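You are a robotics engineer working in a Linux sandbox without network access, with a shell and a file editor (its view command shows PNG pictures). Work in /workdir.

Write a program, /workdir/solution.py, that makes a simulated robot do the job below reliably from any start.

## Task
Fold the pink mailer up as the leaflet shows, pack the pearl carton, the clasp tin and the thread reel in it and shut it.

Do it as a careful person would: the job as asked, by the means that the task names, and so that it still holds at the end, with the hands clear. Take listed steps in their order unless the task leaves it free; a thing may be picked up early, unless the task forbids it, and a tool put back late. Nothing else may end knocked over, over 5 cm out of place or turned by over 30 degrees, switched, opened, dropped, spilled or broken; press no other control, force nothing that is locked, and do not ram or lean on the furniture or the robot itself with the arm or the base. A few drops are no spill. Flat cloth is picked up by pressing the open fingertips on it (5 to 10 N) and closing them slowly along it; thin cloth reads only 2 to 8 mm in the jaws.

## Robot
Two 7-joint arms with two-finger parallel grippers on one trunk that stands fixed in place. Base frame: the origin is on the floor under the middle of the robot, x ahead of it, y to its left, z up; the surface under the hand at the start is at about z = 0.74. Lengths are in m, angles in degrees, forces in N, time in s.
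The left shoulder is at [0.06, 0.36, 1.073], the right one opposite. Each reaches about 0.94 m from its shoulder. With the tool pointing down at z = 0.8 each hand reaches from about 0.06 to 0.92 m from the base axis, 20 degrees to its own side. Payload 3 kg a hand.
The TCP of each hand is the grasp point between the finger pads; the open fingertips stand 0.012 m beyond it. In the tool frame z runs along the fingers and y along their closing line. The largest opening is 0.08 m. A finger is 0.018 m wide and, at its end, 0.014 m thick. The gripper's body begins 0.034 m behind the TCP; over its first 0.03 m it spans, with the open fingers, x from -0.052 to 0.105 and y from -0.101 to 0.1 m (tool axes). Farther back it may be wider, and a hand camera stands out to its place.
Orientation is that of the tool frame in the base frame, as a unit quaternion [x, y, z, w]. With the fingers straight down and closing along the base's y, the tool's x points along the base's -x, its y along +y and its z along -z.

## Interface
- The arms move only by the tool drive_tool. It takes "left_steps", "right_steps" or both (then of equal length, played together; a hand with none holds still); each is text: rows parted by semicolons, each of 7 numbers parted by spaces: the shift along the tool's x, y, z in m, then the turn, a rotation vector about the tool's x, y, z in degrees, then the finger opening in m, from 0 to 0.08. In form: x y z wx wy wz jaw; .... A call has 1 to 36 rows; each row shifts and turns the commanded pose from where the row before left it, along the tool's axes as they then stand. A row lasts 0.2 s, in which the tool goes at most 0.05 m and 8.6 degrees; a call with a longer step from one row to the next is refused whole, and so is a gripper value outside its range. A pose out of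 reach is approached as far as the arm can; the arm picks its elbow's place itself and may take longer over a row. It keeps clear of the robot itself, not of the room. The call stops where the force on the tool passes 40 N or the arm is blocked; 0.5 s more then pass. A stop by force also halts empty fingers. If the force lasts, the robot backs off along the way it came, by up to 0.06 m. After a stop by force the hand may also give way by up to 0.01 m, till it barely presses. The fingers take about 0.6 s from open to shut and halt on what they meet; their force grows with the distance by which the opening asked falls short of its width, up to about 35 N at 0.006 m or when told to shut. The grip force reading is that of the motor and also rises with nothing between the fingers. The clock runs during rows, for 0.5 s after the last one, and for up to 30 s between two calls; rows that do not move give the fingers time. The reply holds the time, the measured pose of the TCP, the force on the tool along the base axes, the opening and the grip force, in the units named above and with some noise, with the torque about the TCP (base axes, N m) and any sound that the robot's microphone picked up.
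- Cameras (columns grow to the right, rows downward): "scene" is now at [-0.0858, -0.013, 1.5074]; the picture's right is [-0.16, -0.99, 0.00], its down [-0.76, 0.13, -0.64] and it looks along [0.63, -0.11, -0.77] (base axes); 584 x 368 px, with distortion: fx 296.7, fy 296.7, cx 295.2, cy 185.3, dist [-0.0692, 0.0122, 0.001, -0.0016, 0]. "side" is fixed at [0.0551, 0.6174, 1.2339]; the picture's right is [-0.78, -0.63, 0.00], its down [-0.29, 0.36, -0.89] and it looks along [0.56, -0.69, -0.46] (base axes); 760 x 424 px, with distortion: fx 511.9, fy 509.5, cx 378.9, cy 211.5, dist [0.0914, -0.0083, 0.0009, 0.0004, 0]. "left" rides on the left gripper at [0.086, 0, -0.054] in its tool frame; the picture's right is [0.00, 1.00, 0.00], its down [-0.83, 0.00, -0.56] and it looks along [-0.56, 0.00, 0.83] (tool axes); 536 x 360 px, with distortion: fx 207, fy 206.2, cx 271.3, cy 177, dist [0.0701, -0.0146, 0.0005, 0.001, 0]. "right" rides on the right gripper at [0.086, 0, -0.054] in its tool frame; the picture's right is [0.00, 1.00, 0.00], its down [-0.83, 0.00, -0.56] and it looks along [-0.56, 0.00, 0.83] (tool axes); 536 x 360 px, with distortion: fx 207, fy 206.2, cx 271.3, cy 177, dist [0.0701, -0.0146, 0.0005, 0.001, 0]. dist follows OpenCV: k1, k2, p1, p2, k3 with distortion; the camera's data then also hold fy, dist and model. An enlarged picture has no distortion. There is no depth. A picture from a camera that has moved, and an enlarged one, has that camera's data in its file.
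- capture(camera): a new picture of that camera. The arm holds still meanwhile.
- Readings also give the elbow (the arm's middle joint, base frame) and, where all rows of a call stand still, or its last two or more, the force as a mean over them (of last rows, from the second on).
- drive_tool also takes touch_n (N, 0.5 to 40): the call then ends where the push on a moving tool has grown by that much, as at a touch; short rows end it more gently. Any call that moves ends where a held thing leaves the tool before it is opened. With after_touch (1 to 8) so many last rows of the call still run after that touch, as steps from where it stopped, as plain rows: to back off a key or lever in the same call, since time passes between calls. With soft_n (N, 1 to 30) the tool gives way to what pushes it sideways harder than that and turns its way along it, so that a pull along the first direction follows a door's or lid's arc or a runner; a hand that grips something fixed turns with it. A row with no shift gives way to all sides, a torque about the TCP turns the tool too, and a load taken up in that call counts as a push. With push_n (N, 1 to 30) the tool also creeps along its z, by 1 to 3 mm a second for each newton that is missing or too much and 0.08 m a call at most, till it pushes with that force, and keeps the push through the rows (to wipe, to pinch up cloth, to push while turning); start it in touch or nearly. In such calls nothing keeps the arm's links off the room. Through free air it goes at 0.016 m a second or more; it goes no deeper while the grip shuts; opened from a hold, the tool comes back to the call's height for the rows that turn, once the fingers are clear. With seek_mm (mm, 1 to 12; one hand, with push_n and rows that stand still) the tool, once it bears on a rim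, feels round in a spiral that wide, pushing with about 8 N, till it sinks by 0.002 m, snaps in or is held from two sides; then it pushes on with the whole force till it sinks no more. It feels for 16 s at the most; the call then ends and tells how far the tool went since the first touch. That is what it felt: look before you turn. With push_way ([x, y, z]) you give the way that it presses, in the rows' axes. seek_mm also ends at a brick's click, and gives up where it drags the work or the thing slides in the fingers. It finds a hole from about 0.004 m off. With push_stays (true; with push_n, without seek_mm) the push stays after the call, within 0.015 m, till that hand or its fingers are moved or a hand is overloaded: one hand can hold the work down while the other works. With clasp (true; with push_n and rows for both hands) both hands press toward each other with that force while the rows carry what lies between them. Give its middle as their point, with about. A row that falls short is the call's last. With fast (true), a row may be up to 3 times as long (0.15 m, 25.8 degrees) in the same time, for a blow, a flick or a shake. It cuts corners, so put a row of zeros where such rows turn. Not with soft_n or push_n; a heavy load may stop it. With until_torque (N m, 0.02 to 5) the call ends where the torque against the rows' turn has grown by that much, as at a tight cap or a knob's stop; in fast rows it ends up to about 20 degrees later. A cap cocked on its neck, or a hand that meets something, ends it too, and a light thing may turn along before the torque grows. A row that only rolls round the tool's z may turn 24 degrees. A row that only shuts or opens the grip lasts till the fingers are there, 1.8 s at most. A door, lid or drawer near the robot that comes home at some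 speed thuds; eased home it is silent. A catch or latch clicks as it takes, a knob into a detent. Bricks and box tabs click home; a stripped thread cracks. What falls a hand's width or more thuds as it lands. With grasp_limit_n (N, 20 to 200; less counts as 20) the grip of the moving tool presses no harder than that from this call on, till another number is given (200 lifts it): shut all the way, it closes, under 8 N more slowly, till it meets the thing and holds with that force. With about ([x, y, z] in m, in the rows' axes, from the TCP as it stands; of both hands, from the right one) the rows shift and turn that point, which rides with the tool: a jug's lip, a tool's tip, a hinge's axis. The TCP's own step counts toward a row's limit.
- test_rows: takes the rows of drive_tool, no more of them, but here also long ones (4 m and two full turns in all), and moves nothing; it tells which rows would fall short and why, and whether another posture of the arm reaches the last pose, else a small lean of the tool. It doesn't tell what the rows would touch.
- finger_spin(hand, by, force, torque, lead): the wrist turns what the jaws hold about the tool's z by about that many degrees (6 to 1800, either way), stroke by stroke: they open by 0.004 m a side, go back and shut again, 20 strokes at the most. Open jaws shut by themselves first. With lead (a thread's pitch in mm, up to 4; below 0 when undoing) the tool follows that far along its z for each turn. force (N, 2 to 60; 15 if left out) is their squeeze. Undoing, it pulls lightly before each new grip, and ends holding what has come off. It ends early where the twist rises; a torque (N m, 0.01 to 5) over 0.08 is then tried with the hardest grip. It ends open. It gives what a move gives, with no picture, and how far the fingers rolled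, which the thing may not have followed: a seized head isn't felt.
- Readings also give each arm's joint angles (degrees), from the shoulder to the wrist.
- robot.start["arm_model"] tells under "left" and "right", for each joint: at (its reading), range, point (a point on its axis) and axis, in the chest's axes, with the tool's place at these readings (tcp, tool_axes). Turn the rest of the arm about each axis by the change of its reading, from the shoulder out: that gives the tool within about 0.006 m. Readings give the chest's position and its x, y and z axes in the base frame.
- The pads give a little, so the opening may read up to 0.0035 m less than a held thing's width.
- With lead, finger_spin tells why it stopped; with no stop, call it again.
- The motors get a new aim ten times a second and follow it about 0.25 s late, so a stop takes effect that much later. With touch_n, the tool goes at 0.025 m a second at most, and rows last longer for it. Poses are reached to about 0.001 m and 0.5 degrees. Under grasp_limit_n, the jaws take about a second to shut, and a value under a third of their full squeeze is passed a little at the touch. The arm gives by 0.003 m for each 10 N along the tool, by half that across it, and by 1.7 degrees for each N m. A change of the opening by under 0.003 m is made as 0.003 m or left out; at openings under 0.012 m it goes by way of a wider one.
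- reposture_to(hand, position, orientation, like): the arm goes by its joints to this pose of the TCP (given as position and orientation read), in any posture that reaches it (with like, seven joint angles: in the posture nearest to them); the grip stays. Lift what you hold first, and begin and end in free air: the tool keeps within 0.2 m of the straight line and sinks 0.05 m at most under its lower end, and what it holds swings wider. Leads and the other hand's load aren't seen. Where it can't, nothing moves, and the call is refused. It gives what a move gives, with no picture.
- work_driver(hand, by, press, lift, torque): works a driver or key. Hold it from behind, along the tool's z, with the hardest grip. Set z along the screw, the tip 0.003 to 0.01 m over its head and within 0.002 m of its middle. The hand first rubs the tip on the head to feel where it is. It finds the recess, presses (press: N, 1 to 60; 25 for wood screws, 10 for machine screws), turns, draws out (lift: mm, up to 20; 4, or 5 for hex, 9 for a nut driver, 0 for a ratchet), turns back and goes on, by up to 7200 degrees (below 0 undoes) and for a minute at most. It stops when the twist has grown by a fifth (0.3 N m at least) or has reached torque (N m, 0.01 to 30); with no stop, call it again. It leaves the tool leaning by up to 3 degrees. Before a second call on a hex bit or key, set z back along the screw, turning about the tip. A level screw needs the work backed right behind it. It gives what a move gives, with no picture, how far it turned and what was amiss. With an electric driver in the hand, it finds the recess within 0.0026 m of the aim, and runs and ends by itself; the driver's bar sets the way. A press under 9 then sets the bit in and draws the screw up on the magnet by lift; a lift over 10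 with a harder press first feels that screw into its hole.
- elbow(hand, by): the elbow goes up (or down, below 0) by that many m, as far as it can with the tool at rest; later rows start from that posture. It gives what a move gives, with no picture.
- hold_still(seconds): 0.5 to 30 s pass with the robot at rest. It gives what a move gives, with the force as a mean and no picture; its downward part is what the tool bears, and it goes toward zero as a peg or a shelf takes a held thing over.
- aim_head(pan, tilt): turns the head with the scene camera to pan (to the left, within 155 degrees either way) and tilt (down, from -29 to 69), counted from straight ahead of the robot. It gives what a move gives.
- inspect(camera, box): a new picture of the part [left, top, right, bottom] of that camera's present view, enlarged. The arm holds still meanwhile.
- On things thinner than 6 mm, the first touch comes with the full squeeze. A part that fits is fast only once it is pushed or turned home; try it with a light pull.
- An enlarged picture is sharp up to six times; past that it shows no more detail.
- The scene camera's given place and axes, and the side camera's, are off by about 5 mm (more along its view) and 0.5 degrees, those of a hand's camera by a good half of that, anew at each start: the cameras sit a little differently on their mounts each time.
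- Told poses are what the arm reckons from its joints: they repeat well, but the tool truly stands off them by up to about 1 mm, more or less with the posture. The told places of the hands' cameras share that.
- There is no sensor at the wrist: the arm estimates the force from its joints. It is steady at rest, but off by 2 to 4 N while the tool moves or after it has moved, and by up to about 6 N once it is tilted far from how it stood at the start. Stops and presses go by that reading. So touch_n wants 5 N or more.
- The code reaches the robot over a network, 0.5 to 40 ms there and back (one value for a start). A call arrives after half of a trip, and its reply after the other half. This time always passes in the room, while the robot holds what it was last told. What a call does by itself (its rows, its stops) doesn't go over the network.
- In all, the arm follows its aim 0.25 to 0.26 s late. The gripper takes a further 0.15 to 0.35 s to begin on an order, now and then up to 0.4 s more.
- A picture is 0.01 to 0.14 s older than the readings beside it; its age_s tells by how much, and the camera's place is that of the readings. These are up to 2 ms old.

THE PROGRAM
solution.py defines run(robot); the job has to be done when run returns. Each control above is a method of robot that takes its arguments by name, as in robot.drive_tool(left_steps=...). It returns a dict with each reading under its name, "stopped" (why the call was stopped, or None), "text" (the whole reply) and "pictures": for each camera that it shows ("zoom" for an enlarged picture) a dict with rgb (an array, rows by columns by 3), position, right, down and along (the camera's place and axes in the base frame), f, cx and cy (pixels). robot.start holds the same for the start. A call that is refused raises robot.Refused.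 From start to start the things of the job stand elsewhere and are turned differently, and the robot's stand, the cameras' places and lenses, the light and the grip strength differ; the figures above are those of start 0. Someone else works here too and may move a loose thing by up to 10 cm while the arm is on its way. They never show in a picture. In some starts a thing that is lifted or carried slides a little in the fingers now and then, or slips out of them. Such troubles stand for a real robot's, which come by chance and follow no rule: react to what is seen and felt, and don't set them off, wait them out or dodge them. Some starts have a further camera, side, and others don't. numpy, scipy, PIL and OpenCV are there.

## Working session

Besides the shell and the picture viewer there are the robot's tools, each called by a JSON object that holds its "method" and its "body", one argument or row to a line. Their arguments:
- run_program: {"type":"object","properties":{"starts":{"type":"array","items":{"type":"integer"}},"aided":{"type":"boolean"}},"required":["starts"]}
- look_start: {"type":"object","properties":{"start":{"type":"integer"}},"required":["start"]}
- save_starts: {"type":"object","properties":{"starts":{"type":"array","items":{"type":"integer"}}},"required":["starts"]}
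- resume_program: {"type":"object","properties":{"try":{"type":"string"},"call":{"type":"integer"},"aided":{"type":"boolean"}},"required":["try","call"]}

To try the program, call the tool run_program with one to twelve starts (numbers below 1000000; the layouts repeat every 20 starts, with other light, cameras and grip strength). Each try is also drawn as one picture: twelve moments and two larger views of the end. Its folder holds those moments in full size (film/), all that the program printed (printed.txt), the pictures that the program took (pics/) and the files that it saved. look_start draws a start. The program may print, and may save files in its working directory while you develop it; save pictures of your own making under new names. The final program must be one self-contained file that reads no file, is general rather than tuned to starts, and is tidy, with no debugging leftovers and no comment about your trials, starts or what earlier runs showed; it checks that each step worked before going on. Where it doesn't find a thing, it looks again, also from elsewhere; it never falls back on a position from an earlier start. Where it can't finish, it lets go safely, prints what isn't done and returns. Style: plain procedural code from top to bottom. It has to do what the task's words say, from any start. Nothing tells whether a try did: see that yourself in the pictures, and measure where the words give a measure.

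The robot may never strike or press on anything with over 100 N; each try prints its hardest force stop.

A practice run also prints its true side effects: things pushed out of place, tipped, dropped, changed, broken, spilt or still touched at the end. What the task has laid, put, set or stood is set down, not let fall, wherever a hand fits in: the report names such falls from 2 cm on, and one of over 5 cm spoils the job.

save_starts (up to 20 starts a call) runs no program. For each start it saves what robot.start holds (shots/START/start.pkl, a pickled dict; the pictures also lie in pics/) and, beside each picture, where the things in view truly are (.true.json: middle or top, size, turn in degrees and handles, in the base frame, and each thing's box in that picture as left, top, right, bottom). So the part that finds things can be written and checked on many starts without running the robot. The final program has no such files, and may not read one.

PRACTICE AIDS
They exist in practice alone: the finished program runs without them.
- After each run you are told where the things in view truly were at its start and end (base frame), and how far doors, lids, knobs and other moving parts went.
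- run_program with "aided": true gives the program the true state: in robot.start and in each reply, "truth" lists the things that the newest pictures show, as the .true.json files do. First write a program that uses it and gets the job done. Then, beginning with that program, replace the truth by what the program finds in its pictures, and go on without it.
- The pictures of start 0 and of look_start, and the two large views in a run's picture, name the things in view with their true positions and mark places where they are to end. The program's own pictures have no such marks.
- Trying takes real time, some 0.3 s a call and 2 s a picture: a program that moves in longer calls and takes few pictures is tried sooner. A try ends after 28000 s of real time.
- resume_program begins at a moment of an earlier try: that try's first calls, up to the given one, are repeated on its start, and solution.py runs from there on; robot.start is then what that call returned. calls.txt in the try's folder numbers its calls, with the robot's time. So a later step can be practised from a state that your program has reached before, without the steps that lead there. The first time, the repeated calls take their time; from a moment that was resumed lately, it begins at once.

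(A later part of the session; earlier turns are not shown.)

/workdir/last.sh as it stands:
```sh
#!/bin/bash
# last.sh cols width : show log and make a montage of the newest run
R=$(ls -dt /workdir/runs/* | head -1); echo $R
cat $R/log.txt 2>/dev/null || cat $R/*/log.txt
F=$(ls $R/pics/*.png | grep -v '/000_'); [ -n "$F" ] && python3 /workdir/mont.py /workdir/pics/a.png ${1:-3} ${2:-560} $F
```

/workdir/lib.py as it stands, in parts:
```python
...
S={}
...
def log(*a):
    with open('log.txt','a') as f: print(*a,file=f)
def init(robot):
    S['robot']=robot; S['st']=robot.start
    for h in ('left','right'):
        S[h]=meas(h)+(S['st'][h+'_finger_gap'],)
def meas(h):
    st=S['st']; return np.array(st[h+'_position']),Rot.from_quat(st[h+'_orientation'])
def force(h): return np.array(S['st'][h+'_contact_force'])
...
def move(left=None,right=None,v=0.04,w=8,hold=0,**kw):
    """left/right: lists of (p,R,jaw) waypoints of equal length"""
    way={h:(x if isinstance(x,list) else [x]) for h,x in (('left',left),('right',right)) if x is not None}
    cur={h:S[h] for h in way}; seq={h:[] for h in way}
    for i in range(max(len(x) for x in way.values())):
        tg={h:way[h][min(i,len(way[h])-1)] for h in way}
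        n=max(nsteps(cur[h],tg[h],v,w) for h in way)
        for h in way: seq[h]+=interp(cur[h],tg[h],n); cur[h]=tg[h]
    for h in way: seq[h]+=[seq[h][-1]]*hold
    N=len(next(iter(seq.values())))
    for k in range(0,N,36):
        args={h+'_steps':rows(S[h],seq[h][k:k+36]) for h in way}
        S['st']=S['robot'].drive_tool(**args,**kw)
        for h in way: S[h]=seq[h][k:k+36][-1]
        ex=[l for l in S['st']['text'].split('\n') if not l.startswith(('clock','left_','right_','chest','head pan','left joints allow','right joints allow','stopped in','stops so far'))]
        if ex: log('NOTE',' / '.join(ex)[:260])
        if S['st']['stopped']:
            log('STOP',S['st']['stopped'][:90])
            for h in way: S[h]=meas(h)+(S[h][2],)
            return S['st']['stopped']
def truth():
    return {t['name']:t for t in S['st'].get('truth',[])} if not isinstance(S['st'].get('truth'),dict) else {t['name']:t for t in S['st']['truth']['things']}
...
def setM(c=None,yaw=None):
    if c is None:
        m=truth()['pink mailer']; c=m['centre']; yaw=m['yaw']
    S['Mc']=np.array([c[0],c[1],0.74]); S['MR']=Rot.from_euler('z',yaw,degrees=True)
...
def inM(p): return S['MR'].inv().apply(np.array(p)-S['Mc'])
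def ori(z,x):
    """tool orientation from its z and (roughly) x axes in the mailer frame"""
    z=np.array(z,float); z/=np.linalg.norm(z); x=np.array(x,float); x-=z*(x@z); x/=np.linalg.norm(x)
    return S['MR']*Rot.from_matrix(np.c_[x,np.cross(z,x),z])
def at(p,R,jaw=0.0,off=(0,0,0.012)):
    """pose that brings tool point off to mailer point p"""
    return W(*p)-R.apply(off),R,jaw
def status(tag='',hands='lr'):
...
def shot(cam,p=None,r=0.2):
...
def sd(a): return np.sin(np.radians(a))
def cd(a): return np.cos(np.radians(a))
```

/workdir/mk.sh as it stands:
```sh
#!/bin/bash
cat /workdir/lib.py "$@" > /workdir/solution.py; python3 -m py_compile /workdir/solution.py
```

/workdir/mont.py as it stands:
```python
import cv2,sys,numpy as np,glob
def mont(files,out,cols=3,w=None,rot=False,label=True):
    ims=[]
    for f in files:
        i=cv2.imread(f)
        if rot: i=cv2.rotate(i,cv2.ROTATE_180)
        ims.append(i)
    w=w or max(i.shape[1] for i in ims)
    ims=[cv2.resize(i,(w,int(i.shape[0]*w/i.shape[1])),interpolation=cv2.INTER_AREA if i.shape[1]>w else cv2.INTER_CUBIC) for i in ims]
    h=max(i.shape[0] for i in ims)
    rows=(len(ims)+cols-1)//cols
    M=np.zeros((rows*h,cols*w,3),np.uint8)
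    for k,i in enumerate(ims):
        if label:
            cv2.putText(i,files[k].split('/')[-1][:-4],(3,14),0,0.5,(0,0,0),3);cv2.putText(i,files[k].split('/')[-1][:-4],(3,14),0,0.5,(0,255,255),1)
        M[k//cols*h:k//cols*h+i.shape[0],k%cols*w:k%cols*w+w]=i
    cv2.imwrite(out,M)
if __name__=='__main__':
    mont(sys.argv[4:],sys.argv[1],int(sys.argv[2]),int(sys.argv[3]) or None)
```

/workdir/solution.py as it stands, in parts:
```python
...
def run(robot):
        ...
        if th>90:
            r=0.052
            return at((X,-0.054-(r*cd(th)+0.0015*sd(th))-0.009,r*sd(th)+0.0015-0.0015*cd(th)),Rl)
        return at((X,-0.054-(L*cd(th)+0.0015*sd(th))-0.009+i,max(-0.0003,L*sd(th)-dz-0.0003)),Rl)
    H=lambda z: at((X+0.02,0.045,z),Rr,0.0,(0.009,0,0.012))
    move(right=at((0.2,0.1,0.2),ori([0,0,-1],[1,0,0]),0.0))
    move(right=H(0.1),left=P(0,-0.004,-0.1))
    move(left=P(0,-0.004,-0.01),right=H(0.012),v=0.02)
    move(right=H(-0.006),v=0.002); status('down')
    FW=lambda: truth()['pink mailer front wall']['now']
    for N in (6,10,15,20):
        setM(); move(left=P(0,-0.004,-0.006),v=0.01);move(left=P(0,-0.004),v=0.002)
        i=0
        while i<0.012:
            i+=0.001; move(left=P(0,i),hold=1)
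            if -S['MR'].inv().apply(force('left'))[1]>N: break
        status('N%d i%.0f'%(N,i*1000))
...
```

```bash
cd /workdir; cat > exp/e3.py <<'E'
def run(robot):
    init(robot); setM()
    X=-0.03; L=0.063
    Rr=ori([0,-0.6,-1],[0.001,1,0])
    H=lambda z: at((X+0.01,0.045,z),Rr,0.0,(0.009,0,0.012))
    move(right=at((0.2,0.1,0.2),ori([0,0,-1],[1,0,0]),0.0))
    move(right=H(0.1),left=at((X,-0.14,0.1),ori([0,0,-1],[0,-1,0])))
    move(right=H(0.012),v=0.02)
    move(right=H(-0.01),v=0.002); status('down')
    FW=lambda: truth()['pink mailer front wall']['now']
    for lean in (0,5):
        Rl=ori([0.0,sd(lean),-cd(lean)],[0,-1,0])
        def P(z,i): return at((X,-0.054-np.sqrt(L*L-max(z,0)**2)+i,z+0.018*sd(lean)),Rl,0,(-0.009,0,0.012))
        setM(); move(left=P(0.006,-0.004),v=0.01);move(left=P(-0.0003,-0.004),v=0.002)
        i=0
        while i<0.012:
            i+=0.001; move(left=P(-0.0003,i),hold=1)
            if -S['MR'].inv().apply(force('left'))[1]>12: break
        for z in np.r_[np.arange(0,0.006,0.0007),0.007,0.009,0.012]:
            move(left=P(z,i),hold=1)
            p,R=meas('left')
            log('z %.1f'%(z*1000),(inM(p+R.apply([-0.009,0,.012]))*1000).round(1),S['MR'].inv().apply(force('left')).round(1),S['MR'].inv().apply(force('right')).round(1),FW())
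            if abs(z-0.0021)<1e-4 or abs(z-0.0042)<1e-4: shot('side',(X,-0.117,0.004),0.03)
        p=S['left']; move(left=(p[0]+S['MR'].apply([0,-0.02,0]),p[1],0.0),v=0.01); status('released','')
E
./mk.sh exp/e3.py
```

```text
(no output)
```

{"method": "run_program", "body": {
  "starts": [0],
  "aided": true
}}

```text
start 0: the program ran to its end; ended at 56 s after 55 calls; force stops 0; side effects: mailer is still touched; picture: runs/013_start0/film.png
truly, at the start (base frame, m): pink mailer middle [0.509, 0.07, 0.741], turned -86.0 degrees; pearl carton middle [0.628, -0.228, 0.759], turned -80.0 degrees; pink mailer inside top [0.513, 0.07, 0.743], turned -86.0 degrees; clasp tin middle [0.549, -0.242, 0.758], turned -84.0 degrees; thread reel middle [0.469, -0.242, 0.758], turned -84.0 degrees; beige project board middle [0.549, -0.237, 0.745], turned -84.0 degrees; pink mailer right inner wall middle [0.522, -0.119, 0.741], turned to 0.0 degrees (shut 90.0, open 0.0); pink mailer back wall middle [0.595, 0.075, 0.741], turned to -0.0 degrees (shut 90.0, open 0.0); pink mailer left back ear middle [0.586, 0.184, 0.741], turned to 0.0 degrees (shut 90.0, open 0.0); pink mailer right wall top middle [0.52, -0.085, 0.741], turned to 0.0 degrees (shut 90.0, open 0.0); pink mailer left lid wing middle [0.672, 0.181, 0.741], turned to 0.0 degrees (shut 90.0, open 0.0); pink mailer left outer wall middle [0.501, 0.189, 0.741], turned to -0.0 degrees (shut 90.0, open 0.0); pink mailer lid middle [0.678, 0.081, 0.741], turned to -0.0 degrees (shut 90.0, open 0.0); teal t-shirt middle [0.706, -0.462, 0.776], its own corners (two of the hem, then the upper outer ends) [[0.71, -0.541, 0.745], [0.702, -0.469, 0.745], [0.804, -0.412, 0.745], [0.629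, -0.516, 0.745]], the middle of its top edge [0.729, -0.378, 0.749], 20% lying open; pink mailer left wall top middle [0.499, 0.224, 0.741], turned to 0.0 degrees (shut 90.0, open 0.0); pink mailer right front ear middle [0.433, -0.045, 0.741], turned to -0.0 degrees (shut 90.0, open 0.0)
truly, at the end (base frame, m): pink mailer middle [0.516, 0.071, 0.741], turned -87.0 degrees; pearl carton middle [0.628, -0.228, 0.759], turned -80.0 degrees; pink mailer inside top [0.52, 0.072, 0.743], turned -87.0 degrees; clasp tin middle [0.549, -0.242, 0.758], turned -84.0 degrees; thread reel middle [0.469, -0.242, 0.758], turned -84.0 degrees; pink mailer back wall middle [0.601, 0.077, 0.741], turned to 0.0 degrees (shut 90.0, open 0.0); pink mailer front wall middle [0.431, 0.066, 0.742], turned to 0.3 degrees (shut 90.0, open 0.0); pink mailer left back ear middle [0.593, 0.185, 0.742], turned to 0.0 degrees (shut 90.0, open 0.0); pink mailer left front ear middle [0.425, 0.175, 0.742], turned to 0.0 degrees (shut 90.0, open 0.0); pink mailer left outer wall middle [0.509, 0.191, 0.742], turned to 0.0 degrees (shut 90.0, open 0.0); pink mailer lid middle [0.685, 0.082, 0.741], turned to -0.0 degrees (shut 90.0, open 0.0); pink mailer right back ear middle [0.606, -0.032, 0.742], turned to 0.0 degrees (shut 90.0, open 0.0); pink mailer left wall top middle [0.506, 0.226, 0.742], turned to -0.0 degrees (shut 90.0, open 0.0); pink mailer right outer wall middle [0.523, -0.048, 0.742], turned to 0.0 degrees (shut 90.0, open 0.0); pink mailer right front ear middle [0.438, -0.042, 0.742], turned to 0.0 degrees (shut 90.0, open 0.0); pink mailer left lid wing middle [0.679, 0.182, 0.742], turned to 0.0 degrees (shut 90.0, open 0.0)
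truly, parts that move: pink mailer right inner wall turns from 90 (shut) to 0 (open) degrees: 0 at the start, 0 to 0 on the way, 0 at the end; pink mailer back wall turns from 90 (shut) to 0 (open) degrees: -0 at the start, -0 to -0 on the way, 0 at the end; pink mailer left back ear turns from 90 (shut) to 0 (open) degrees: 0 at the start, 0 to 0 on the way, 0 at the end; pink mailer right wall top turns from 90 (shut) to 0 (open) degrees: 0 at the start, 0 to 0 on the way, 0 at the end; pink mailer left lid wing turns from 90 (shut) to 0 (open) degrees: 0 at the start, 0 to 0 on the way, 0 at the end; pink mailer left outer wall turns from 90 (shut) to 0 (open) degrees: -0 at the start, -0 to -0 on the way, 0 at the end; pink mailer lid turns from 90 (shut) to 0 (open) degrees: -0 at the start, -0 to -0 on the way, -0 at the end; pink mailer left wall top turns from 90 (shut) to 0 (open) degrees: 0 at the start, 0 to 0 on the way, -0 at the end
```

```bash
cd /workdir; ./last.sh 2 500
```

```text
/workdir/runs/013_start0
down      l[-29.6 -140.1 100.7] F[-4 -0 -1] r[-21.0 37.7 6.8] F[6 -8 27] M(0 1 1 y0 t0)
z 0.0 [ -29.7 -112.3   -0.1] [ -6.1 -12.5   3.7] [ 1.2  1.4 23.2] -0.0
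z 0.7 [ -29.7 -112.2    0.1] [ -5.9 -12.    1.8] [ 1.2  1.4 23.2] 0.2
z 1.4 [ -29.7 -112.2    0.3] [ -5.5 -11.9   1.4] [ 1.2  1.4 23.3] 0.3
z 2.1 [ -29.8 -112.2    1.4] [ -3.5 -11.   -0.9] [ 1.2  1.4 23.4] 1.4
z 2.8 [ -29.8 -112.2    1.4] [ -3.6 -10.9  -0.9] [ 1.2  1.3 23.4] 1.4
z 3.5 [ -29.8 -112.1    2.5] [ -3.1 -10.6  -1.4] [ 1.   1.4 23.3] 2.3
z 4.2 [ -29.8 -112.1    3.3] [-4.2 -9.6 -0.3] [ 1.   1.5 23.3] 3.1
z 4.9 [ -29.8 -112.1    3.3] [-4.  -9.3 -0.9] [ 0.9  1.5 23.1] 3.1
z 5.6 [ -29.8 -111.9    4.4] [-2.  -9.9 -0.3] [ 1.1  1.6 23.1] 4.0
z 7.0 [ -29.6 -111.7    6. ] [ -1.4 -11.1  -0.4] [ 0.9  1.9 22.9] 4.4
z 9.0 [ -29.9 -107.7    9.1] [-3.1 -0.6 -0.4] [ 1.1  1.3 23.4] 0.6
z 12.0 [ -29.6 -107.2   11.9] [-1.7  2.5 -1. ] [ 1.   1.5 23.4] 0.6
released  M(-1 4 1 y0 t0)
z 0.0 [ -29.7 -113.9    1.3] [ -2.3 -13.7   2.4] [-0.4  5.5 21.8] 0.5
z 0.7 [ -29.9 -113.9    1.4] [ -2.7 -13.8   0.2] [-0.4  5.4 21.8] 0.5
z 1.4 [ -29.9 -113.9    1.4] [ -2.8 -13.7   0.2] [-0.3  5.4 21.9] 0.5
z 2.1 [ -30.2 -114.     2.3] [ -1.3 -13.8   0.2] [-0.5  5.5 21.8] 0.5
z 2.8 [ -30.1 -108.8    4.5] [-3.   0.4 -0.8] [-0.1  5.  22.2] 0.3
z 3.5 [ -30.1 -108.9    4.5] [-2.9  0.3 -0.9] [-0.2  5.  22.4] 0.3
z 4.2 [ -30.  -109.2    5.5] [-2.9  0.6  1.4] [-0.2  4.8 22.3] 0.3
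z 4.9 [ -30.  -109.3    5.4] [-2.8  0.6  1.5] [-0.1  5.  22.3] 0.3
z 5.6 [ -29.9 -109.4    6.7] [-3.4  0.4 -1. ] [-0.2  4.7 22.5] 0.3
z 7.0 [ -29.7 -108.4    8.3] [-3.4  2.1  1.1] [-0.1  4.6 22.5] 0.3
z 9.0 [ -29.7 -108.8   10.5] [-3.5 -0.9  0.8] [-0.2  4.7 22.4] 0.3
z 12.0 [ -30.  -108.2   13. ] [-2.2 -1.3  0.4] [-0.2  4.7 22.6] 0.3
released  M(0 2 1 y-1 t0)
```

View /workdir/pics/a.png

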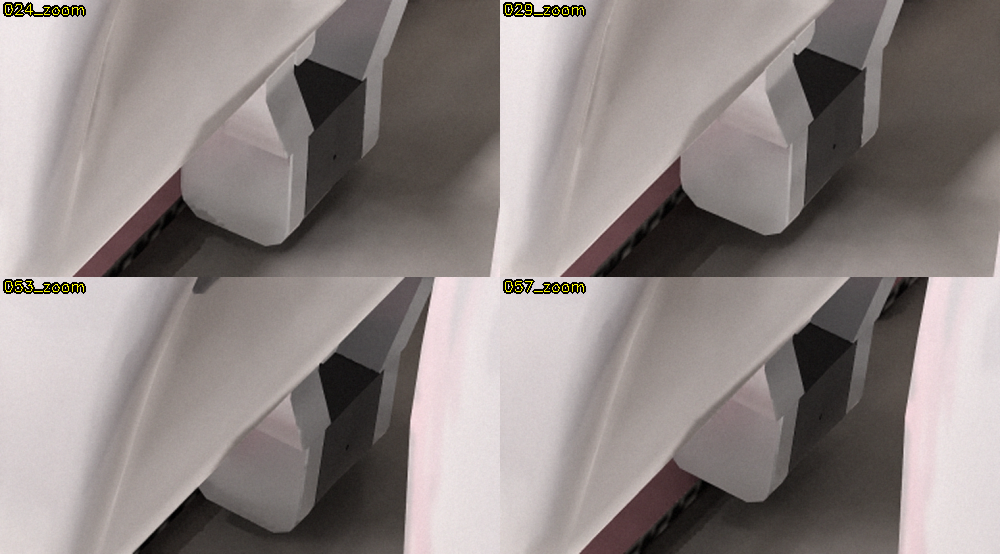

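```bash
cd /workdir; cat > exp/e7.py <<'E'
def run(robot):
    init(robot); setM()
    X=-0.03; L=0.063
    R0=ori([0,0,-1],[0,-1,0])
    move(left=at((0,0,0.05),R0,0.08)); move(left=at((0,0,0.008),R0,0.08),v=0.02); move(left=at((0,0,-0.001),R0,0.08),v=0.002)
    setM([0.385,0.12],-90); R0=ori([0,0,-1],[0,-1,0])
    move(left=at((0,0,-0.001),R0,0.08),v=0.01,w=2); status('dragged')
    move(left=at((0,0,0.05),R0,0.08)); setM()
    Rr=ori([0,-0.6,-1],[0.001,1,0])
    H=lambda z: at((X+0.01,0.045,z),Rr,0.0,(0.009,0,0.012))
    move(right=at((0.2,0.1,0.2),ori([0,0,-1],[1,0,0]),0.0),left=at((X,-0.14,0.1),ori([0,0,-1],[0,-1,0])))
    move(right=H(0.1)); move(right=H(0.012),v=0.02)
    move(right=H(-0.01),v=0.002); status('down')
    FW=lambda: truth()['pink mailer front wall']['now']
    Rl=ori([0.0,0,-1],[0,-1,0])
    def P(z,i): return at((X,-0.054-np.sqrt(L*L-max(z,0)**2)+i,z-0.011),Rl,0,(-0.009,0,0.012))
    setM(); move(left=P(0.006,-0.004),v=0.01);move(left=P(-0.0003,-0.004),v=0.002)
    i=0
    while i<0.012:
        i+=0.001; move(left=P(-0.0003,i),hold=1)
        if -S['MR'].inv().apply(force('left'))[1]>8: break
    for z in np.r_[0.002,0.004,0.006,0.008,0.010,0.013,0.016,0.02,0.025,0.03]:
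        move(left=P(z,i),hold=1)
        p,R=meas('left')
        log('z %.1f'%(z*1000),(inM(p+R.apply([-0.009,0,.012]))*1000).round(1),S['MR'].inv().apply(force('left')).round(1),FW())
    p=S['left']; move(left=(p[0]+S['MR'].apply([0,-0.02,0]),p[1],0.0),v=0.01); status('released','')
    move(left=at((X,-0.14,0.1),Rl)); move(left=at((X,-0.14,0.1),ori([0,0,-1],[-1,0,0])))
    Rw=ori([0,1,-1],[-0.001,1,0]); setM()
    def Q(th,r=0.05): return at((X,-0.054-r*cd(th)-0.0015*sd(th),0.0015+r*sd(th)-0.0015*cd(th)),Rw,0,(0.009,0,0.012))
    move(left=at((X,-0.15,0.1),Rw)); move(left=at((X,-0.15,-0.02),Rw),v=0.02); move(left=Q(-20),v=0.01)
    for tgt in (0,10,20,40,60,80,90,110,130):
        a=min(FW()-15,45)
        for t in np.r_[np.arange(a,tgt,30)[1:],tgt]:
            move(left=[Q(u) for u in np.linspace(a,t,8)],hold=2); a=t
        status('at %d'%tgt,'l')
        move(left=[Q(u) for u in np.linspace(tgt,max(min(tgt-45,45),-15),10)]); status('released','l')
        if tgt>70: S['st']=robot.hold_still(seconds=10); status('later','')
    shot('side',(0,-0.06,0.03),0.13); shot('scene',(0,-0.06,0.03),0.2)
E
./mk.sh exp/e7.py
```

```text
(no output)
```

{"method": "run_program", "body": {
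  "starts": [0],
  "aided": true
}}

```text
start 0: the program ran to its end; ended at 163 s after 81 calls; force stops 30, the hardest at 162 N; side effects: mailer is still touched; picture: runs/014_start0/film.png
truly, at the start (base frame, m): pink mailer middle [0.509, 0.07, 0.741], turned -86.0 degrees; pearl carton middle [0.628, -0.228, 0.759], turned -80.0 degrees; pink mailer inside top [0.513, 0.07, 0.743], turned -86.0 degrees; clasp tin middle [0.549, -0.242, 0.758], turned -84.0 degrees; thread reel middle [0.469, -0.242, 0.758], turned -84.0 degrees; beige project board middle [0.549, -0.237, 0.745], turned -84.0 degrees; pink mailer right inner wall middle [0.522, -0.119, 0.741], turned to 0.0 degrees (shut 90.0, open 0.0); pink mailer back wall middle [0.595, 0.075, 0.741], turned to -0.0 degrees (shut 90.0, open 0.0); pink mailer left back ear middle [0.586, 0.184, 0.741], turned to 0.0 degrees (shut 90.0, open 0.0); pink mailer right wall top middle [0.52, -0.085, 0.741], turned to 0.0 degrees (shut 90.0, open 0.0); pink mailer left lid wing middle [0.672, 0.181, 0.741], turned to 0.0 degrees (shut 90.0, open 0.0); pink mailer left outer wall middle [0.501, 0.189, 0.741], turned to -0.0 degrees (shut 90.0, open 0.0); pink mailer lid middle [0.678, 0.081, 0.741], turned to -0.0 degrees (shut 90.0, open 0.0); teal t-shirt middle [0.706, -0.462, 0.776], its own corners (two of the hem, then the upper outer ends) [[0.71, -0.541, 0.745], [0.702, -0.469, 0.745], [0.804, -0.412, 0.745], [0.629, -0.516, 0.745]], the middle of its top edge [0.729, -0.378, 0.749], 20% lying open; pink mailer left wall top middle [0.499, 0.224, 0.741], turned to 0.0 degrees (shut 90.0, open 0.0); pink mailer right front ear middle [0.433, -0.045, 0.741], turned to -0.0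 degrees (shut 90.0, open 0.0)
truly, at the end (base frame, m): pink mailer middle [0.418, 0.103, 0.742], turned -89.0 degrees; pearl carton middle [0.628, -0.228, 0.759], turned -80.0 degrees; pink mailer inside top [0.422, 0.103, 0.743], turned -89.0 degrees; clasp tin middle [0.549, -0.242, 0.758], turned -84.0 degrees; thread reel middle [0.469, -0.242, 0.758], turned -84.0 degrees; pink mailer back wall middle [0.503, 0.104, 0.741], turned to 0.0 degrees (shut 90.0, open 0.0); pink mailer front wall middle [0.332, 0.102, 0.742], turned to -0.0 degrees (shut 90.0, open 0.0); pink mailer left front ear middle [0.332, 0.211, 0.742], turned to 0.3 degrees (shut 90.0, open 0.0); pink mailer left back ear middle [0.501, 0.213, 0.742], turned to 0.0 degrees (shut 90.0, open 0.0); pink mailer left outer wall middle [0.416, 0.223, 0.742], turned to 0.0 degrees (shut 90.0, open 0.0); pink mailer lid middle [0.587, 0.105, 0.741], turned to 0.0 degrees (shut 90.0, open 0.0); pink mailer right back ear middle [0.503, -0.005, 0.742], turned to 0.0 degrees (shut 90.0, open 0.0); pink mailer right front ear middle [0.335, -0.006, 0.742], turned to 0.0 degrees (shut 90.0, open 0.0); pink mailer right outer wall middle [0.419, -0.017, 0.742], turned to -0.0 degrees (shut 90.0, open 0.0); pink mailer left wall top middle [0.416, 0.258, 0.742], turned to -0.0 degrees (shut 90.0, open 0.0); pink mailer left lid wing middle [0.586, 0.205, 0.742], turned to 0.0 degrees (shut 90.0, open 0.0)
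truly, parts that move: pink mailer right inner wall turns from 90 (shut) to 0 (open) degrees: 0 at the start, 0 to 0 on the way, 0 at the end; pink mailer back wall turns from 90 (shut) to 0 (open) degrees: -0 at the start, -0 to -0 on the way, 0 at the end; pink mailer left back ear turns from 90 (shut) to 0 (open) degrees: 0 at the start, 0 to 0 on the way, 0 at the end; pink mailer right wall top turns from 90 (shut) to 0 (open) degrees: 0 at the start, 0 to 0 on the way, 0 at the end; pink mailer left lid wing turns from 90 (shut) to 0 (open) degrees: 0 at the start, 0 to 0 on the way, 0 at the end; pink mailer left outer wall turns from 90 (shut) to 0 (open) degrees: -0 at the start, -0 to -0 on the way, 0 at the end; pink mailer lid turns from 90 (shut) to 0 (open) degrees: -0 at the start, -0 to 0.1 on the way, 0 at the end; pink mailer left wall top turns from 90 (shut) to 0 (open) degrees: 0 at the start, 0 to 0 on the way, -0 at the end
```

```bash
cd /workdir; ./last.sh 2 500
```

```text
/workdir/runs/014_start0
dragged   l[1.1 2.7 2.9] F[-2 4 8] g80.0 r[445.1 66.3 235.4] F[-0 -0 0] g80.0 M(22 37 1 y1 t0)
down      l[-30.5 -139.5 99.9] F[-3 -1 -2] r[-20.8 38.0 6.7] F[7 -8 30] M(-1 0 1 y0 t0)
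STOP stopped in row 11 (left hand): the force on the tool passed its limit at 109 N (the readin
STOP stopped in row 2 (left hand): the force on the tool passed its limit at 46 N (the readings
STOP stopped in row 2 (left hand): the force on the tool passed its limit at 49 N (the readings
STOP stopped in row 2 (left hand): the force on the tool passed its limit at 58 N (the readings
STOP stopped in row 2 (left hand): the force on the tool passed its limit at 49 N (the readings
STOP stopped in row 2 (left hand): the force on the tool passed its limit at 48 N (the readings
STOP stopped in row 2 (left hand): the force on the tool passed its limit at 130 N (the reading
STOP stopped in row 2 (left hand): the force on the tool passed its limit at 162 N (the reading
STOP stopped in row 2 (left hand): the force on the tool passed its limit at 40 N (the readings
STOP stopped in row 2 (left hand): the force on the tool passed its limit at 48 N (the readings
STOP stopped in row 2 (left hand): the force on the tool passed its limit at 112 N (the reading
STOP stopped in row 2 (left hand): the force on the tool passed its limit at 40 N (the readings
STOP stopped in row 2 (left hand): the force on the tool passed its limit at 138 N (the reading
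z 2.0 [ -30.8 -114.    -0.2] [ -6.5 -17.7  29.2] -0.0
z 4.0 [ -30.8 -114.    -0.2] [ -5.2 -16.4  23.7] -0.0
z 6.0 [ -30.8 -114.    -0.2] [ -4.1 -15.4  17.8] -0.0
z 8.0 [ -31.  -112.3   -0.4] [ -4.4 -10.2  11.5] -0.0
z 10.0 [ -31.4 -109.8   -0.2] [-4.5 -2.3  7.2] -0.0
z 13.0 [ -31.3 -108.6    1.4] [-3.5 -0.2  0.6] 0.0
z 16.0 [ -31.5 -107.6    4.5] [-2.2 -0.6  0.6] 0.0
z 20.0 [ -31.2 -106.6    8.3] [-2.1 -1.4 -1.7] 0.0
z 25.0 [ -30.7 -104.7   13.6] [-4.1  0.1  1. ] 0.0
z 30.0 [ -31.2 -102.2   18.6] [-4.7 -0.6  0.5] 0.0
released  M(-2 8 1 y0 t0)
STOP stopped in row 5 (left hand): the force on the tool passed its limit at 49 N (the readings
STOP stopped in row 2 (left hand): the force on the tool passed its limit at 48 N (the readings
at 0      l[-30.8 -139.9 -21.3] F[2 -6 -1] M(0 0 2 y0 t0)
STOP stopped in row 2 (left hand): the force on the tool passed its limit at 49 N (the readings
released  l[-30.9 -140.1 -21.3] F[-2 -2 -1] M(0 0 2 y0 t0)
STOP stopped in row 2 (left hand): the force on the tool passed its limit at 50 N (the readings
at 10     l[-30.8 -140.2 -20.8] F[-2 -5 4] M(0 0 2 y0 t0)
STOP stopped in row 2 (left hand): the force on the tool passed its limit at 42 N (the readings
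released  l[-31.5 -139.9 -19.6] F[-2 -5 -1] M(0 0 1 y0 t0)
STOP stopped in row 2 (left hand): the force on the tool passed its limit at 50 N (the readings
STOP stopped in row 3 (left hand): the force on the tool passed its limit at 54 N (the readings
at 20     l[-32.7 -140.1 -15.2] F[-2 -1 -3] M(0 0 2 y0 t0)
STOP stopped in row 3 (left hand): the force on the tool passed its limit at 46 N (the readings
released  l[-33.7 -140.3 -11.8] F[-4 -4 -0] M(0 0 2 y0 t0)
STOP stopped in row 2 (left hand): the force on the tool passed its limit at 66 N (the readings
STOP stopped in row 2 (left hand): the force on the tool passed its limit at 54 N (the readings
at 40     l[-32.7 -140.0 -11.2] F[-2 -6 -2] M(0 1 1 y0 t0)
STOP stopped in row 2 (left hand): the force on the tool passed its limit at 55 N (the readings
released  l[-33.6 -140.1 -6.6] F[-4 -3 -1] M(0 1 1 y0 t0)
STOP stopped in row 2 (left hand): the force on the tool passed its limit at 96 N (the readings
STOP stopped in row 2 (left hand): the force on the tool passed its limit at 49 N (the readings
at 60     l[-29.3 -86.4 37.9] F[-2 -3 1] M(0 1 1 y-1 t0)
released  l[-29.5 -107.4 9.6] F[-4 -0 10] M(0 1 2 y-1 t0)
STOP stopped in row 2 (left hand): the force on the tool passed its limit at 57 N (the readings
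at 80     l[-30.4 -70.8 43.1] F[-2 -1 -2] M(0 0 2 y-1 t0)
released  l[-30.1 -102.3 21.6] F[-3 -2 -1] M(0 0 2 y-1 t0)
later     M(0 0 2 y-1 t0)
STOP stopped in row 2 (left hand): the force on the tool passed its limit at 122 N (the reading
at 90     l[-30.2 -61.9 45.0] F[-0 -1 -0] M(-1 -4 2 y-1 t0)
released  l[-30.2 -97.0 29.9] F[-2 -1 1] M(-1 -4 2 y-1 t0)
later     M(-1 -4 2 y-1 t0)
STOP stopped in row 3 (left hand): the force on the tool passed its limit at 76 N (the readings
at 110    l[-30.3 -44.5 42.4] F[-1 -2 1] M(-2 -7 2 y-1 t0)
released  l[-30.3 -96.3 29.1] F[-3 -1 -1] M(-2 -7 2 y-1 t0)
later     M(-2 -7 1 y-1 t0)
STOP stopped in row 3 (left hand): the force on the tool passed its limit at 92 N (the readings
at 130    l[-30.6 -29.8 34.3] F[-3 -0 0] M(-2 -12 2 y0 t0)
released  l[-30.2 -96.9 29.5] F[-3 -1 -1] M(-2 -12 2 y0 t0)
later     M(-2 -12 2 y0 t0)
```

View /workdir/pics/a.png

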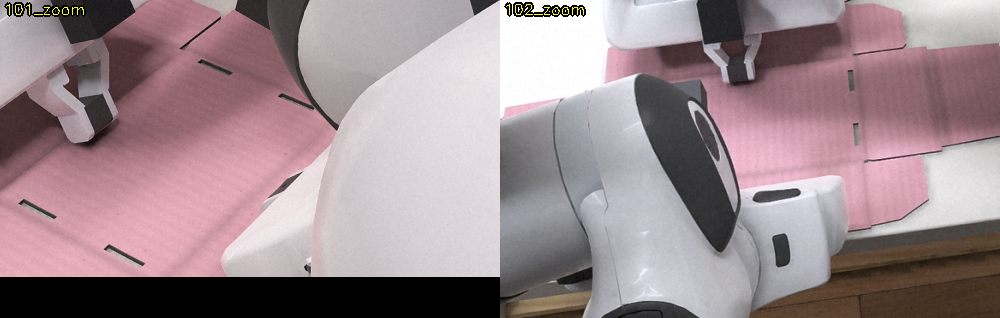

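```bash
cd /workdir; python3 - <<'E'
s=open('lib.py').read()
s=s.replace("            log('STOP',S['st']['stopped'][:90])\n","""            if 'as much as was asked' not in S['st']['stopped']:
                log('STOP',S['st']['stopped'][:90]); status('abort'); shot('side',(0,0,0.03),0.25); shot('scene',(0,0,0.03),0.3); raise SystemExit
""")
open('lib.py','w').write(s)
E
cat > exp/e8.py <<'E'
def run(robot):
    init(robot); setM()
    def test(tag,x,z0,R,jaw,off,d=0.007,v=0.002):
        setM()
        P=lambda y,z: at((x,y,z0+z),R,jaw,off)
        move(left=P(0,0.03)); move(left=P(0,0.005),v=0.01); move(left=P(0,-d),v=0.002)
        o=[]
        for y in (0.02,-0.02,0.0):
            p0=meas('left')[0]; m0=np.array(truth()['pink mailer']['centre'])
            move(left=P(y,-d),v=v)
            o.append('F%s dfing %.0f dcard %.0f'%(S['MR'].inv().apply(force('left')).round(1),np.linalg.norm(meas('left')[0]-p0)*1000,np.linalg.norm(truth()['pink mailer']['centre']-m0)*1000))
        log(tag,*o); move(left=P(0,0.03),v=0.01)
    R0=ori([0,0,-1],[0,-1,0]); Rx=ori([0,0.4,-1],[0,-1,0]); Ry=ori([0.2,0,-1],[0,-1,0]); 
    ox=(0.009,0,0.012); 
    test('air',-0.28,0.015,R0,0,(0,0,0.012))
    test('table flat',-0.28,0,R0,0,(0,0,0.012))
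    test('table x',-0.28,0,Rx,0,ox)
    test('card flat',0,0.003,R0,0,(0,0,0.012))
    test('card flat light',0,0.003,R0,0,(0,0,0.012),d=0.002)
    test('card flat open',0,0.003,R0,0.08,(0,0,0.012))
    test('card flat open fast',0,0.003,R0,0.08,(0,0,0.012),v=0.01)
    test('card x',0,0.003,Rx,0,ox)
    test('card x open',0,0.003,Rx,0.08,ox)
    test('card x open light',0,0.003,Rx,0.08,ox,d=0.002)
    test('card x open light fast',0,0.003,Rx,0.08,ox,d=0.002,v=0.01)
    test('card y',0,0.003,Ry,0,(0,0.012,0.012))
E
./mk.sh exp/e8.py
```

```text
(no output)
```

{"method": "run_program", "body": {
  "starts": [0],
  "aided": true
}}

```text
start 0: the program ran to its end; ended at 22 s after 13 calls; force stops 1, the hardest at 91 N; side effects: none; picture: runs/015_start0/film.png
truly, at the start (base frame, m): pink mailer middle [0.509, 0.07, 0.741], turned -86.0 degrees; pearl carton middle [0.628, -0.228, 0.759], turned -80.0 degrees; pink mailer inside top [0.513, 0.07, 0.743], turned -86.0 degrees; clasp tin middle [0.549, -0.242, 0.758], turned -84.0 degrees; thread reel middle [0.469, -0.242, 0.758], turned -84.0 degrees; beige project board middle [0.549, -0.237, 0.745], turned -84.0 degrees; pink mailer right inner wall middle [0.522, -0.119, 0.741], turned to 0.0 degrees (shut 90.0, open 0.0); pink mailer back wall middle [0.595, 0.075, 0.741], turned to -0.0 degrees (shut 90.0, open 0.0); pink mailer left back ear middle [0.586, 0.184, 0.741], turned to 0.0 degrees (shut 90.0, open 0.0); pink mailer right wall top middle [0.52, -0.085, 0.741], turned to 0.0 degrees (shut 90.0, open 0.0); pink mailer left lid wing middle [0.672, 0.181, 0.741], turned to 0.0 degrees (shut 90.0, open 0.0); pink mailer left outer wall middle [0.501, 0.189, 0.741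], turned to -0.0 degrees (shut 90.0, open 0.0); pink mailer lid middle [0.678, 0.081, 0.741], turned to -0.0 degrees (shut 90.0, open 0.0); teal t-shirt middle [0.706, -0.462, 0.776], its own corners (two of the hem, then the upper outer ends) [[0.71, -0.541, 0.745], [0.702, -0.469, 0.745], [0.804, -0.412, 0.745], [0.629, -0.516, 0.745]], the middle of its top edge [0.729, -0.378, 0.749], 20% lying open; pink mailer left wall top middle [0.499, 0.224, 0.741], turned to 0.0 degrees (shut 90.0, open 0.0); pink mailer right front ear middle [0.433, -0.045, 0.741], turned to -0.0 degrees (shut 90.0, open 0.0)
truly, at the end (base frame, m): pink mailer middle [0.509, 0.07, 0.741], turned -86.0 degrees; pearl carton middle [0.628, -0.228, 0.759], turned -80.0 degrees; pink mailer inside top [0.513, 0.07, 0.743], turned -86.0 degrees; clasp tin middle [0.549, -0.242, 0.758], turned -84.0 degrees; thread reel middle [0.469, -0.242, 0.758], turned -84.0 degrees; pink mailer left inner wall middle [0.496, 0.258, 0.741], turned to 0.0 degrees (shut 90.0, open 0.0); pink mailer left wall top middle [0.499, 0.224, 0.741], turned to 0.0 degrees (shut 90.0, open 0.0); pink mailer left outer wall middle [0.501, 0.189, 0.741], turned to -0.0 degrees (shut 90.0, open 0.0); pink mailer left back ear middle [0.586, 0.184, 0.741], turned to 0.0 degrees (shut 90.0, open 0.0); pink mailer left front ear middle [0.418, 0.172, 0.741], turned to -0.0 degrees (shut 90.0, open 0.0); pink mailer left lid wing middle [0.672, 0.181, 0.741], turned to 0.0 degrees (shut 90.0, open 0.0); beige project board middle [0.549, -0.237, 0.745], turned -84.0 degrees; pink mailer back wall middle [0.595, 0.075, 0.741], turned to -0.0 degrees (shut 90.0, open 0.0); pink mailer front wall middle [0.424, 0.064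, 0.741], turned to 0.0 degrees (shut 90.0, open 0.0); pink mailer lid middle [0.678, 0.081, 0.741], turned to -0.0 degrees (shut 90.0, open 0.0); pink mailer right inner wall middle [0.522, -0.119, 0.741], turned to 0.0 degrees (shut 90.0, open 0.0)
truly, parts that move: pink mailer right inner wall turns from 90 (shut) to 0 (open) degrees: 0 at the start, 0 to 0 on the way, 0 at the end; pink mailer back wall turns from 90 (shut) to 0 (open) degrees: -0 at the start, -0 to -0 on the way, -0 at the end; pink mailer left back ear turns from 90 (shut) to 0 (open) degrees: 0 at the start, 0 to 0 on the way, 0 at the end; pink mailer right wall top turns from 90 (shut) to 0 (open) degrees: 0 at the start, 0 to 0 on the way, 0 at the end; pink mailer left lid wing turns from 90 (shut) to 0 (open) degrees: 0 at the start, 0 to 0 on the way, 0 at the end; pink mailer left outer wall turns from 90 (shut) to 0 (open) degrees: -0 at the start, -0 to -0 on the way, -0 at the end; pink mailer lid turns from 90 (shut) to 0 (open) degrees: -0 at the start, -0 to -0 on the way, -0 at the end; pink mailer left wall top turns from 90 (shut) to 0 (open) degrees: 0 at the start, 0 to 0 on the way, 0 at the end
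```

```bash
cd /workdir; ./last.sh 2 500
```

```text
/workdir/runs/015_start0
air F[-4.  -0.4 -1.8] dfing 20 dcard 0 F[-1.8  0.6  0.4] dfing 40 dcard 0 F[-2.7 -0.   0.4] dfing 19 dcard 0
STOP stopped in row 5 (left hand): the force on the tool passed its limit at 91 N (the readings
abort     l[-280.0 2.3 0.1] F[-3 -1 -1] r[390.2 -85.5 235.5] F[1 -1 -0] g80.0 M(0 0 1 y0 t0)
```

```bash
cd /workdir; python3 - <<'E'
s=open('exp/e8.py').read()
a=s.index("    test('air'")
s=s[:a]+'''    test('card flat light',0,0.003,R0,0,(0,0,0.012),d=0.002)
    test('card flat open light',0,0.003,R0,0.08,(0,0,0.012),d=0.002)
    test('card flat open light fast',0,0.003,R0,0.08,(0,0,0.012),v=0.01,d=0.002)
    test('card x light',0,0.003,Rx,0,ox,d=0.002)
    test('card x open light',0,0.003,Rx,0.08,ox,d=0.002)
    test('card x open light fast',0,0.003,Rx,0.08,ox,d=0.002,v=0.01)
    test('card y light',0,0.003,Ry,0,(0,0.012,0.012),d=0.002)
    test('card flat',0,0.003,R0,0,(0,0,0.012),d=0.005)
    test('card flat open',0,0.003,R0,0.08,(0,0,0.012),d=0.005)
    test('card x',0,0.003,Rx,0,ox,d=0.005)
    test('card flat open fast',0,0.003,R0,0.08,(0,0,0.012),v=0.01,d=0.005)
'''
open('exp/e8.py','w').write(s)
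E
./mk.sh exp/e8.py
```

```text
(no output)
```

{"method": "run_program", "body": {
  "starts": [0],
  "aided": true
}}

```text
start 0: the program ran to its end; ended at 115 s after 62 calls; force stops 1, the hardest at 40 N; side effects: mailer is still touched; picture: runs/016_start0/film.png
truly, at the start (base frame, m): pink mailer middle [0.509, 0.07, 0.741], turned -86.0 degrees; pearl carton middle [0.628, -0.228, 0.759], turned -80.0 degrees; pink mailer inside top [0.513, 0.07, 0.743], turned -86.0 degrees; clasp tin middle [0.549, -0.242, 0.758], turned -84.0 degrees; thread reel middle [0.469, -0.242, 0.758], turned -84.0 degrees; beige project board middle [0.549, -0.237, 0.745], turned -84.0 degrees; pink mailer right inner wall middle [0.522, -0.119, 0.741], turned to 0.0 degrees (shut 90.0, open 0.0); pink mailer back wall middle [0.595, 0.075, 0.741], turned to -0.0 degrees (shut 90.0, open 0.0); pink mailer left back ear middle [0.586, 0.184, 0.741], turned to 0.0 degrees (shut 90.0, open 0.0); pink mailer right wall top middle [0.52, -0.085, 0.741], turned to 0.0 degrees (shut 90.0, open 0.0); pink mailer left lid wing middle [0.672, 0.181, 0.741], turned to 0.0 degrees (shut 90.0, open 0.0); pink mailer left outer wall middle [0.501, 0.189, 0.741], turned to -0.0 degrees (shut 90.0, open 0.0); pink mailer lid middle [0.678, 0.081, 0.741], turned to -0.0 degrees (shut 90.0, open 0.0); teal t-shirt middle [0.706, -0.462, 0.776], its own corners (two of the hem, then the upper outer ends) [[0.71, -0.541, 0.745], [0.702, -0.469, 0.745], [0.804, -0.412, 0.745], [0.629, -0.516, 0.745]], the middle of its top edge [0.729, -0.378, 0.749], 20% lying open; pink mailer left wall top middle [0.499, 0.224, 0.741], turned to 0.0 degrees (shut 90.0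, open 0.0); pink mailer right front ear middle [0.433, -0.045, 0.741], turned to -0.0 degrees (shut 90.0, open 0.0)
truly, at the end (base frame, m): pink mailer middle [0.52, 0.052, 0.741], turned -86.0 degrees; pearl carton middle [0.628, -0.228, 0.759], turned -80.0 degrees; pink mailer inside top [0.524, 0.053, 0.743], turned -86.0 degrees; clasp tin middle [0.549, -0.242, 0.758], turned -84.0 degrees; thread reel middle [0.469, -0.242, 0.758], turned -84.0 degrees; pink mailer front wall middle [0.435, 0.047, 0.742], turned to 0.0 degrees (shut 90.0, open 0.0); pink mailer back wall middle [0.605, 0.058, 0.741], turned to -0.0 degrees (shut 90.0, open 0.0); pink mailer left outer wall middle [0.512, 0.172, 0.742], turned to 0.0 degrees (shut 90.0, open 0.0); pink mailer right outer wall middle [0.527, -0.067, 0.742], turned to 0.0 degrees (shut 90.0, open 0.0); pink mailer left front ear middle [0.429, 0.156, 0.742], turned to 0.0 degrees (shut 90.0, open 0.0); pink mailer left back ear middle [0.597, 0.166, 0.742], turned to 0.0 degrees (shut 90.0, open 0.0); pink mailer right front ear middle [0.443, -0.062, 0.742], turned to 0.0 degrees (shut 90.0, open 0.0); pink mailer right back ear middle [0.611, -0.051, 0.742], turned to 0.0 degrees (shut 90.0, open 0.0); pink mailer left wall top middle [0.51, 0.207, 0.742], turned to -0.0 degrees (shut 90.0, open 0.0); pink mailer right wall top middle [0.53, -0.102, 0.742], turned to 0.0 degrees (shut 90.0, open 0.0); pink mailer lid middle [0.689, 0.063, 0.742], turned to 0.0 degrees (shut 90.0, open 0.0)
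truly, parts that move: pink mailer right inner wall turns from 90 (shut) to 0 (open) degrees: 0 at the start, 0 to 0 on the way, 0 at the end; pink mailer back wall turns from 90 (shut) to 0 (open) degrees: -0 at the start, -0 to -0 on the way, -0 at the end; pink mailer left back ear turns from 90 (shut) to 0 (open) degrees: 0 at the start, 0 to 0 on the way, 0 at the end; pink mailer right wall top turns from 90 (shut) to 0 (open) degrees: 0 at the start, 0 to 0 on the way, 0 at the end; pink mailer left lid wing turns from 90 (shut) to 0 (open) degrees: 0 at the start, 0 to 0 on the way, 0 at the end; pink mailer left outer wall turns from 90 (shut) to 0 (open) degrees: -0 at the start, -0 to -0 on the way, 0 at the end; pink mailer lid turns from 90 (shut) to 0 (open) degrees: -0 at the start, -0 to -0 on the way, 0 at the end; pink mailer left wall top turns from 90 (shut) to 0 (open) degrees: 0 at the start, 0 to 0 on the way, -0 at the end
```

```bash
cd /workdir; ./last.sh 2 500
```

```text
/workdir/runs/016_start0
card flat light F[-4.6 -4.1  5.2] dfing 19 dcard 14 F[-3.6  1.6  3.9] dfing 38 dcard 32 F[-4.2 -3.1  4.4] dfing 18 dcard 16
card flat open light F[-3.6 -3.9  6.8] dfing 19 dcard 12 F[-2.7  2.2  4. ] dfing 39 dcard 30 F[-5.5 -8.5 15.7] dfing 19 dcard 13
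card flat open light fast F[-3.1 -4.2  6. ] dfing 20 dcard 9 F[-4.7  1.   4. ] dfing 39 dcard 21 F[-4.2 -3.6  5.7] dfing 19 dcard 11
card x light F[-1.  -1.8  4.2] dfing 19 dcard 17 F[-2.6  3.6  4.9] dfing 39 dcard 33 F[-2.  -3.7  8.2] dfing 19 dcard 16
card x open light F[-4.3 -5.4  9.3] dfing 19 dcard 17 F[-3.8  2.2  6.5] dfing 38 dcard 35 F[-2.1 -3.2  7.4] dfing 19 dcard 17
card x open light fast F[-2.6 -2.8  6.5] dfing 19 dcard 15 F[-4.7  0.1 13.2] dfing 38 dcard 29 F[-4.3 -3.8  7. ] dfing 18 dcard 13
card y light F[-4.1 -3.   6.5] dfing 19 dcard 18 F[-3.1  0.9  5.6] dfing 37 dcard 33 F[-3.6 -5.5  7. ] dfing 17 dcard 16
card flat F[-2.9 -4.8 13.6] dfing 19 dcard 17 F[-3.2  4.4 11.9] dfing 36 dcard 32 F[-3.6 -4.8 11.7] dfing 16 dcard 14
STOP stopped in row 11 (left hand): the force on the tool passed its limit at 40 N (the reading
abort     l[1.8 16.9 2.6] F[-3 -0 1] g80.0 r[373.8 -77.1 235.3] F[-0 -0 1] g80.0 M(2 18 2 y0 t0)
```

```bash
cd /workdir; python3 - <<'E'
s=open('exp/e7.py').read()
a=s.index("    R0=ori([0,0,-1],[0,-1,0])\n"); b=s.index("    Rr=ori([0,-0.6")
s=s[:a]+'''    for k in range(3):
        setM(); R0=ori([0,0.4,-1],[0,-1,0]); ox=(0.009,0,0.012)
        move(left=at((0,0,0.03),R0,0.08,ox)); move(left=at((0,0,0.008),R0,0.08,ox),v=0.02); move(left=at((0,0,0.001),R0,0.08,ox),v=0.002)
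        setM([0.383,0.12],-90); R0=ori([0,0.4,-1],[0,-1,0])
        move(left=at((0,0,0.001),R0,0.08,ox),v=0.005,w=2); status('dragged','l')
        move(left=at((0,0,0.03),R0,0.08,ox))
    setM(); move(left=at((0,0,0.1),R0,0.08,ox))
'''+s[b:]
s=s.replace("H(-0.01)","H(-0.006)")
open('exp/e7.py','w').write(s)
E
./mk.sh exp/e7.py
```

```text
(no output)
```

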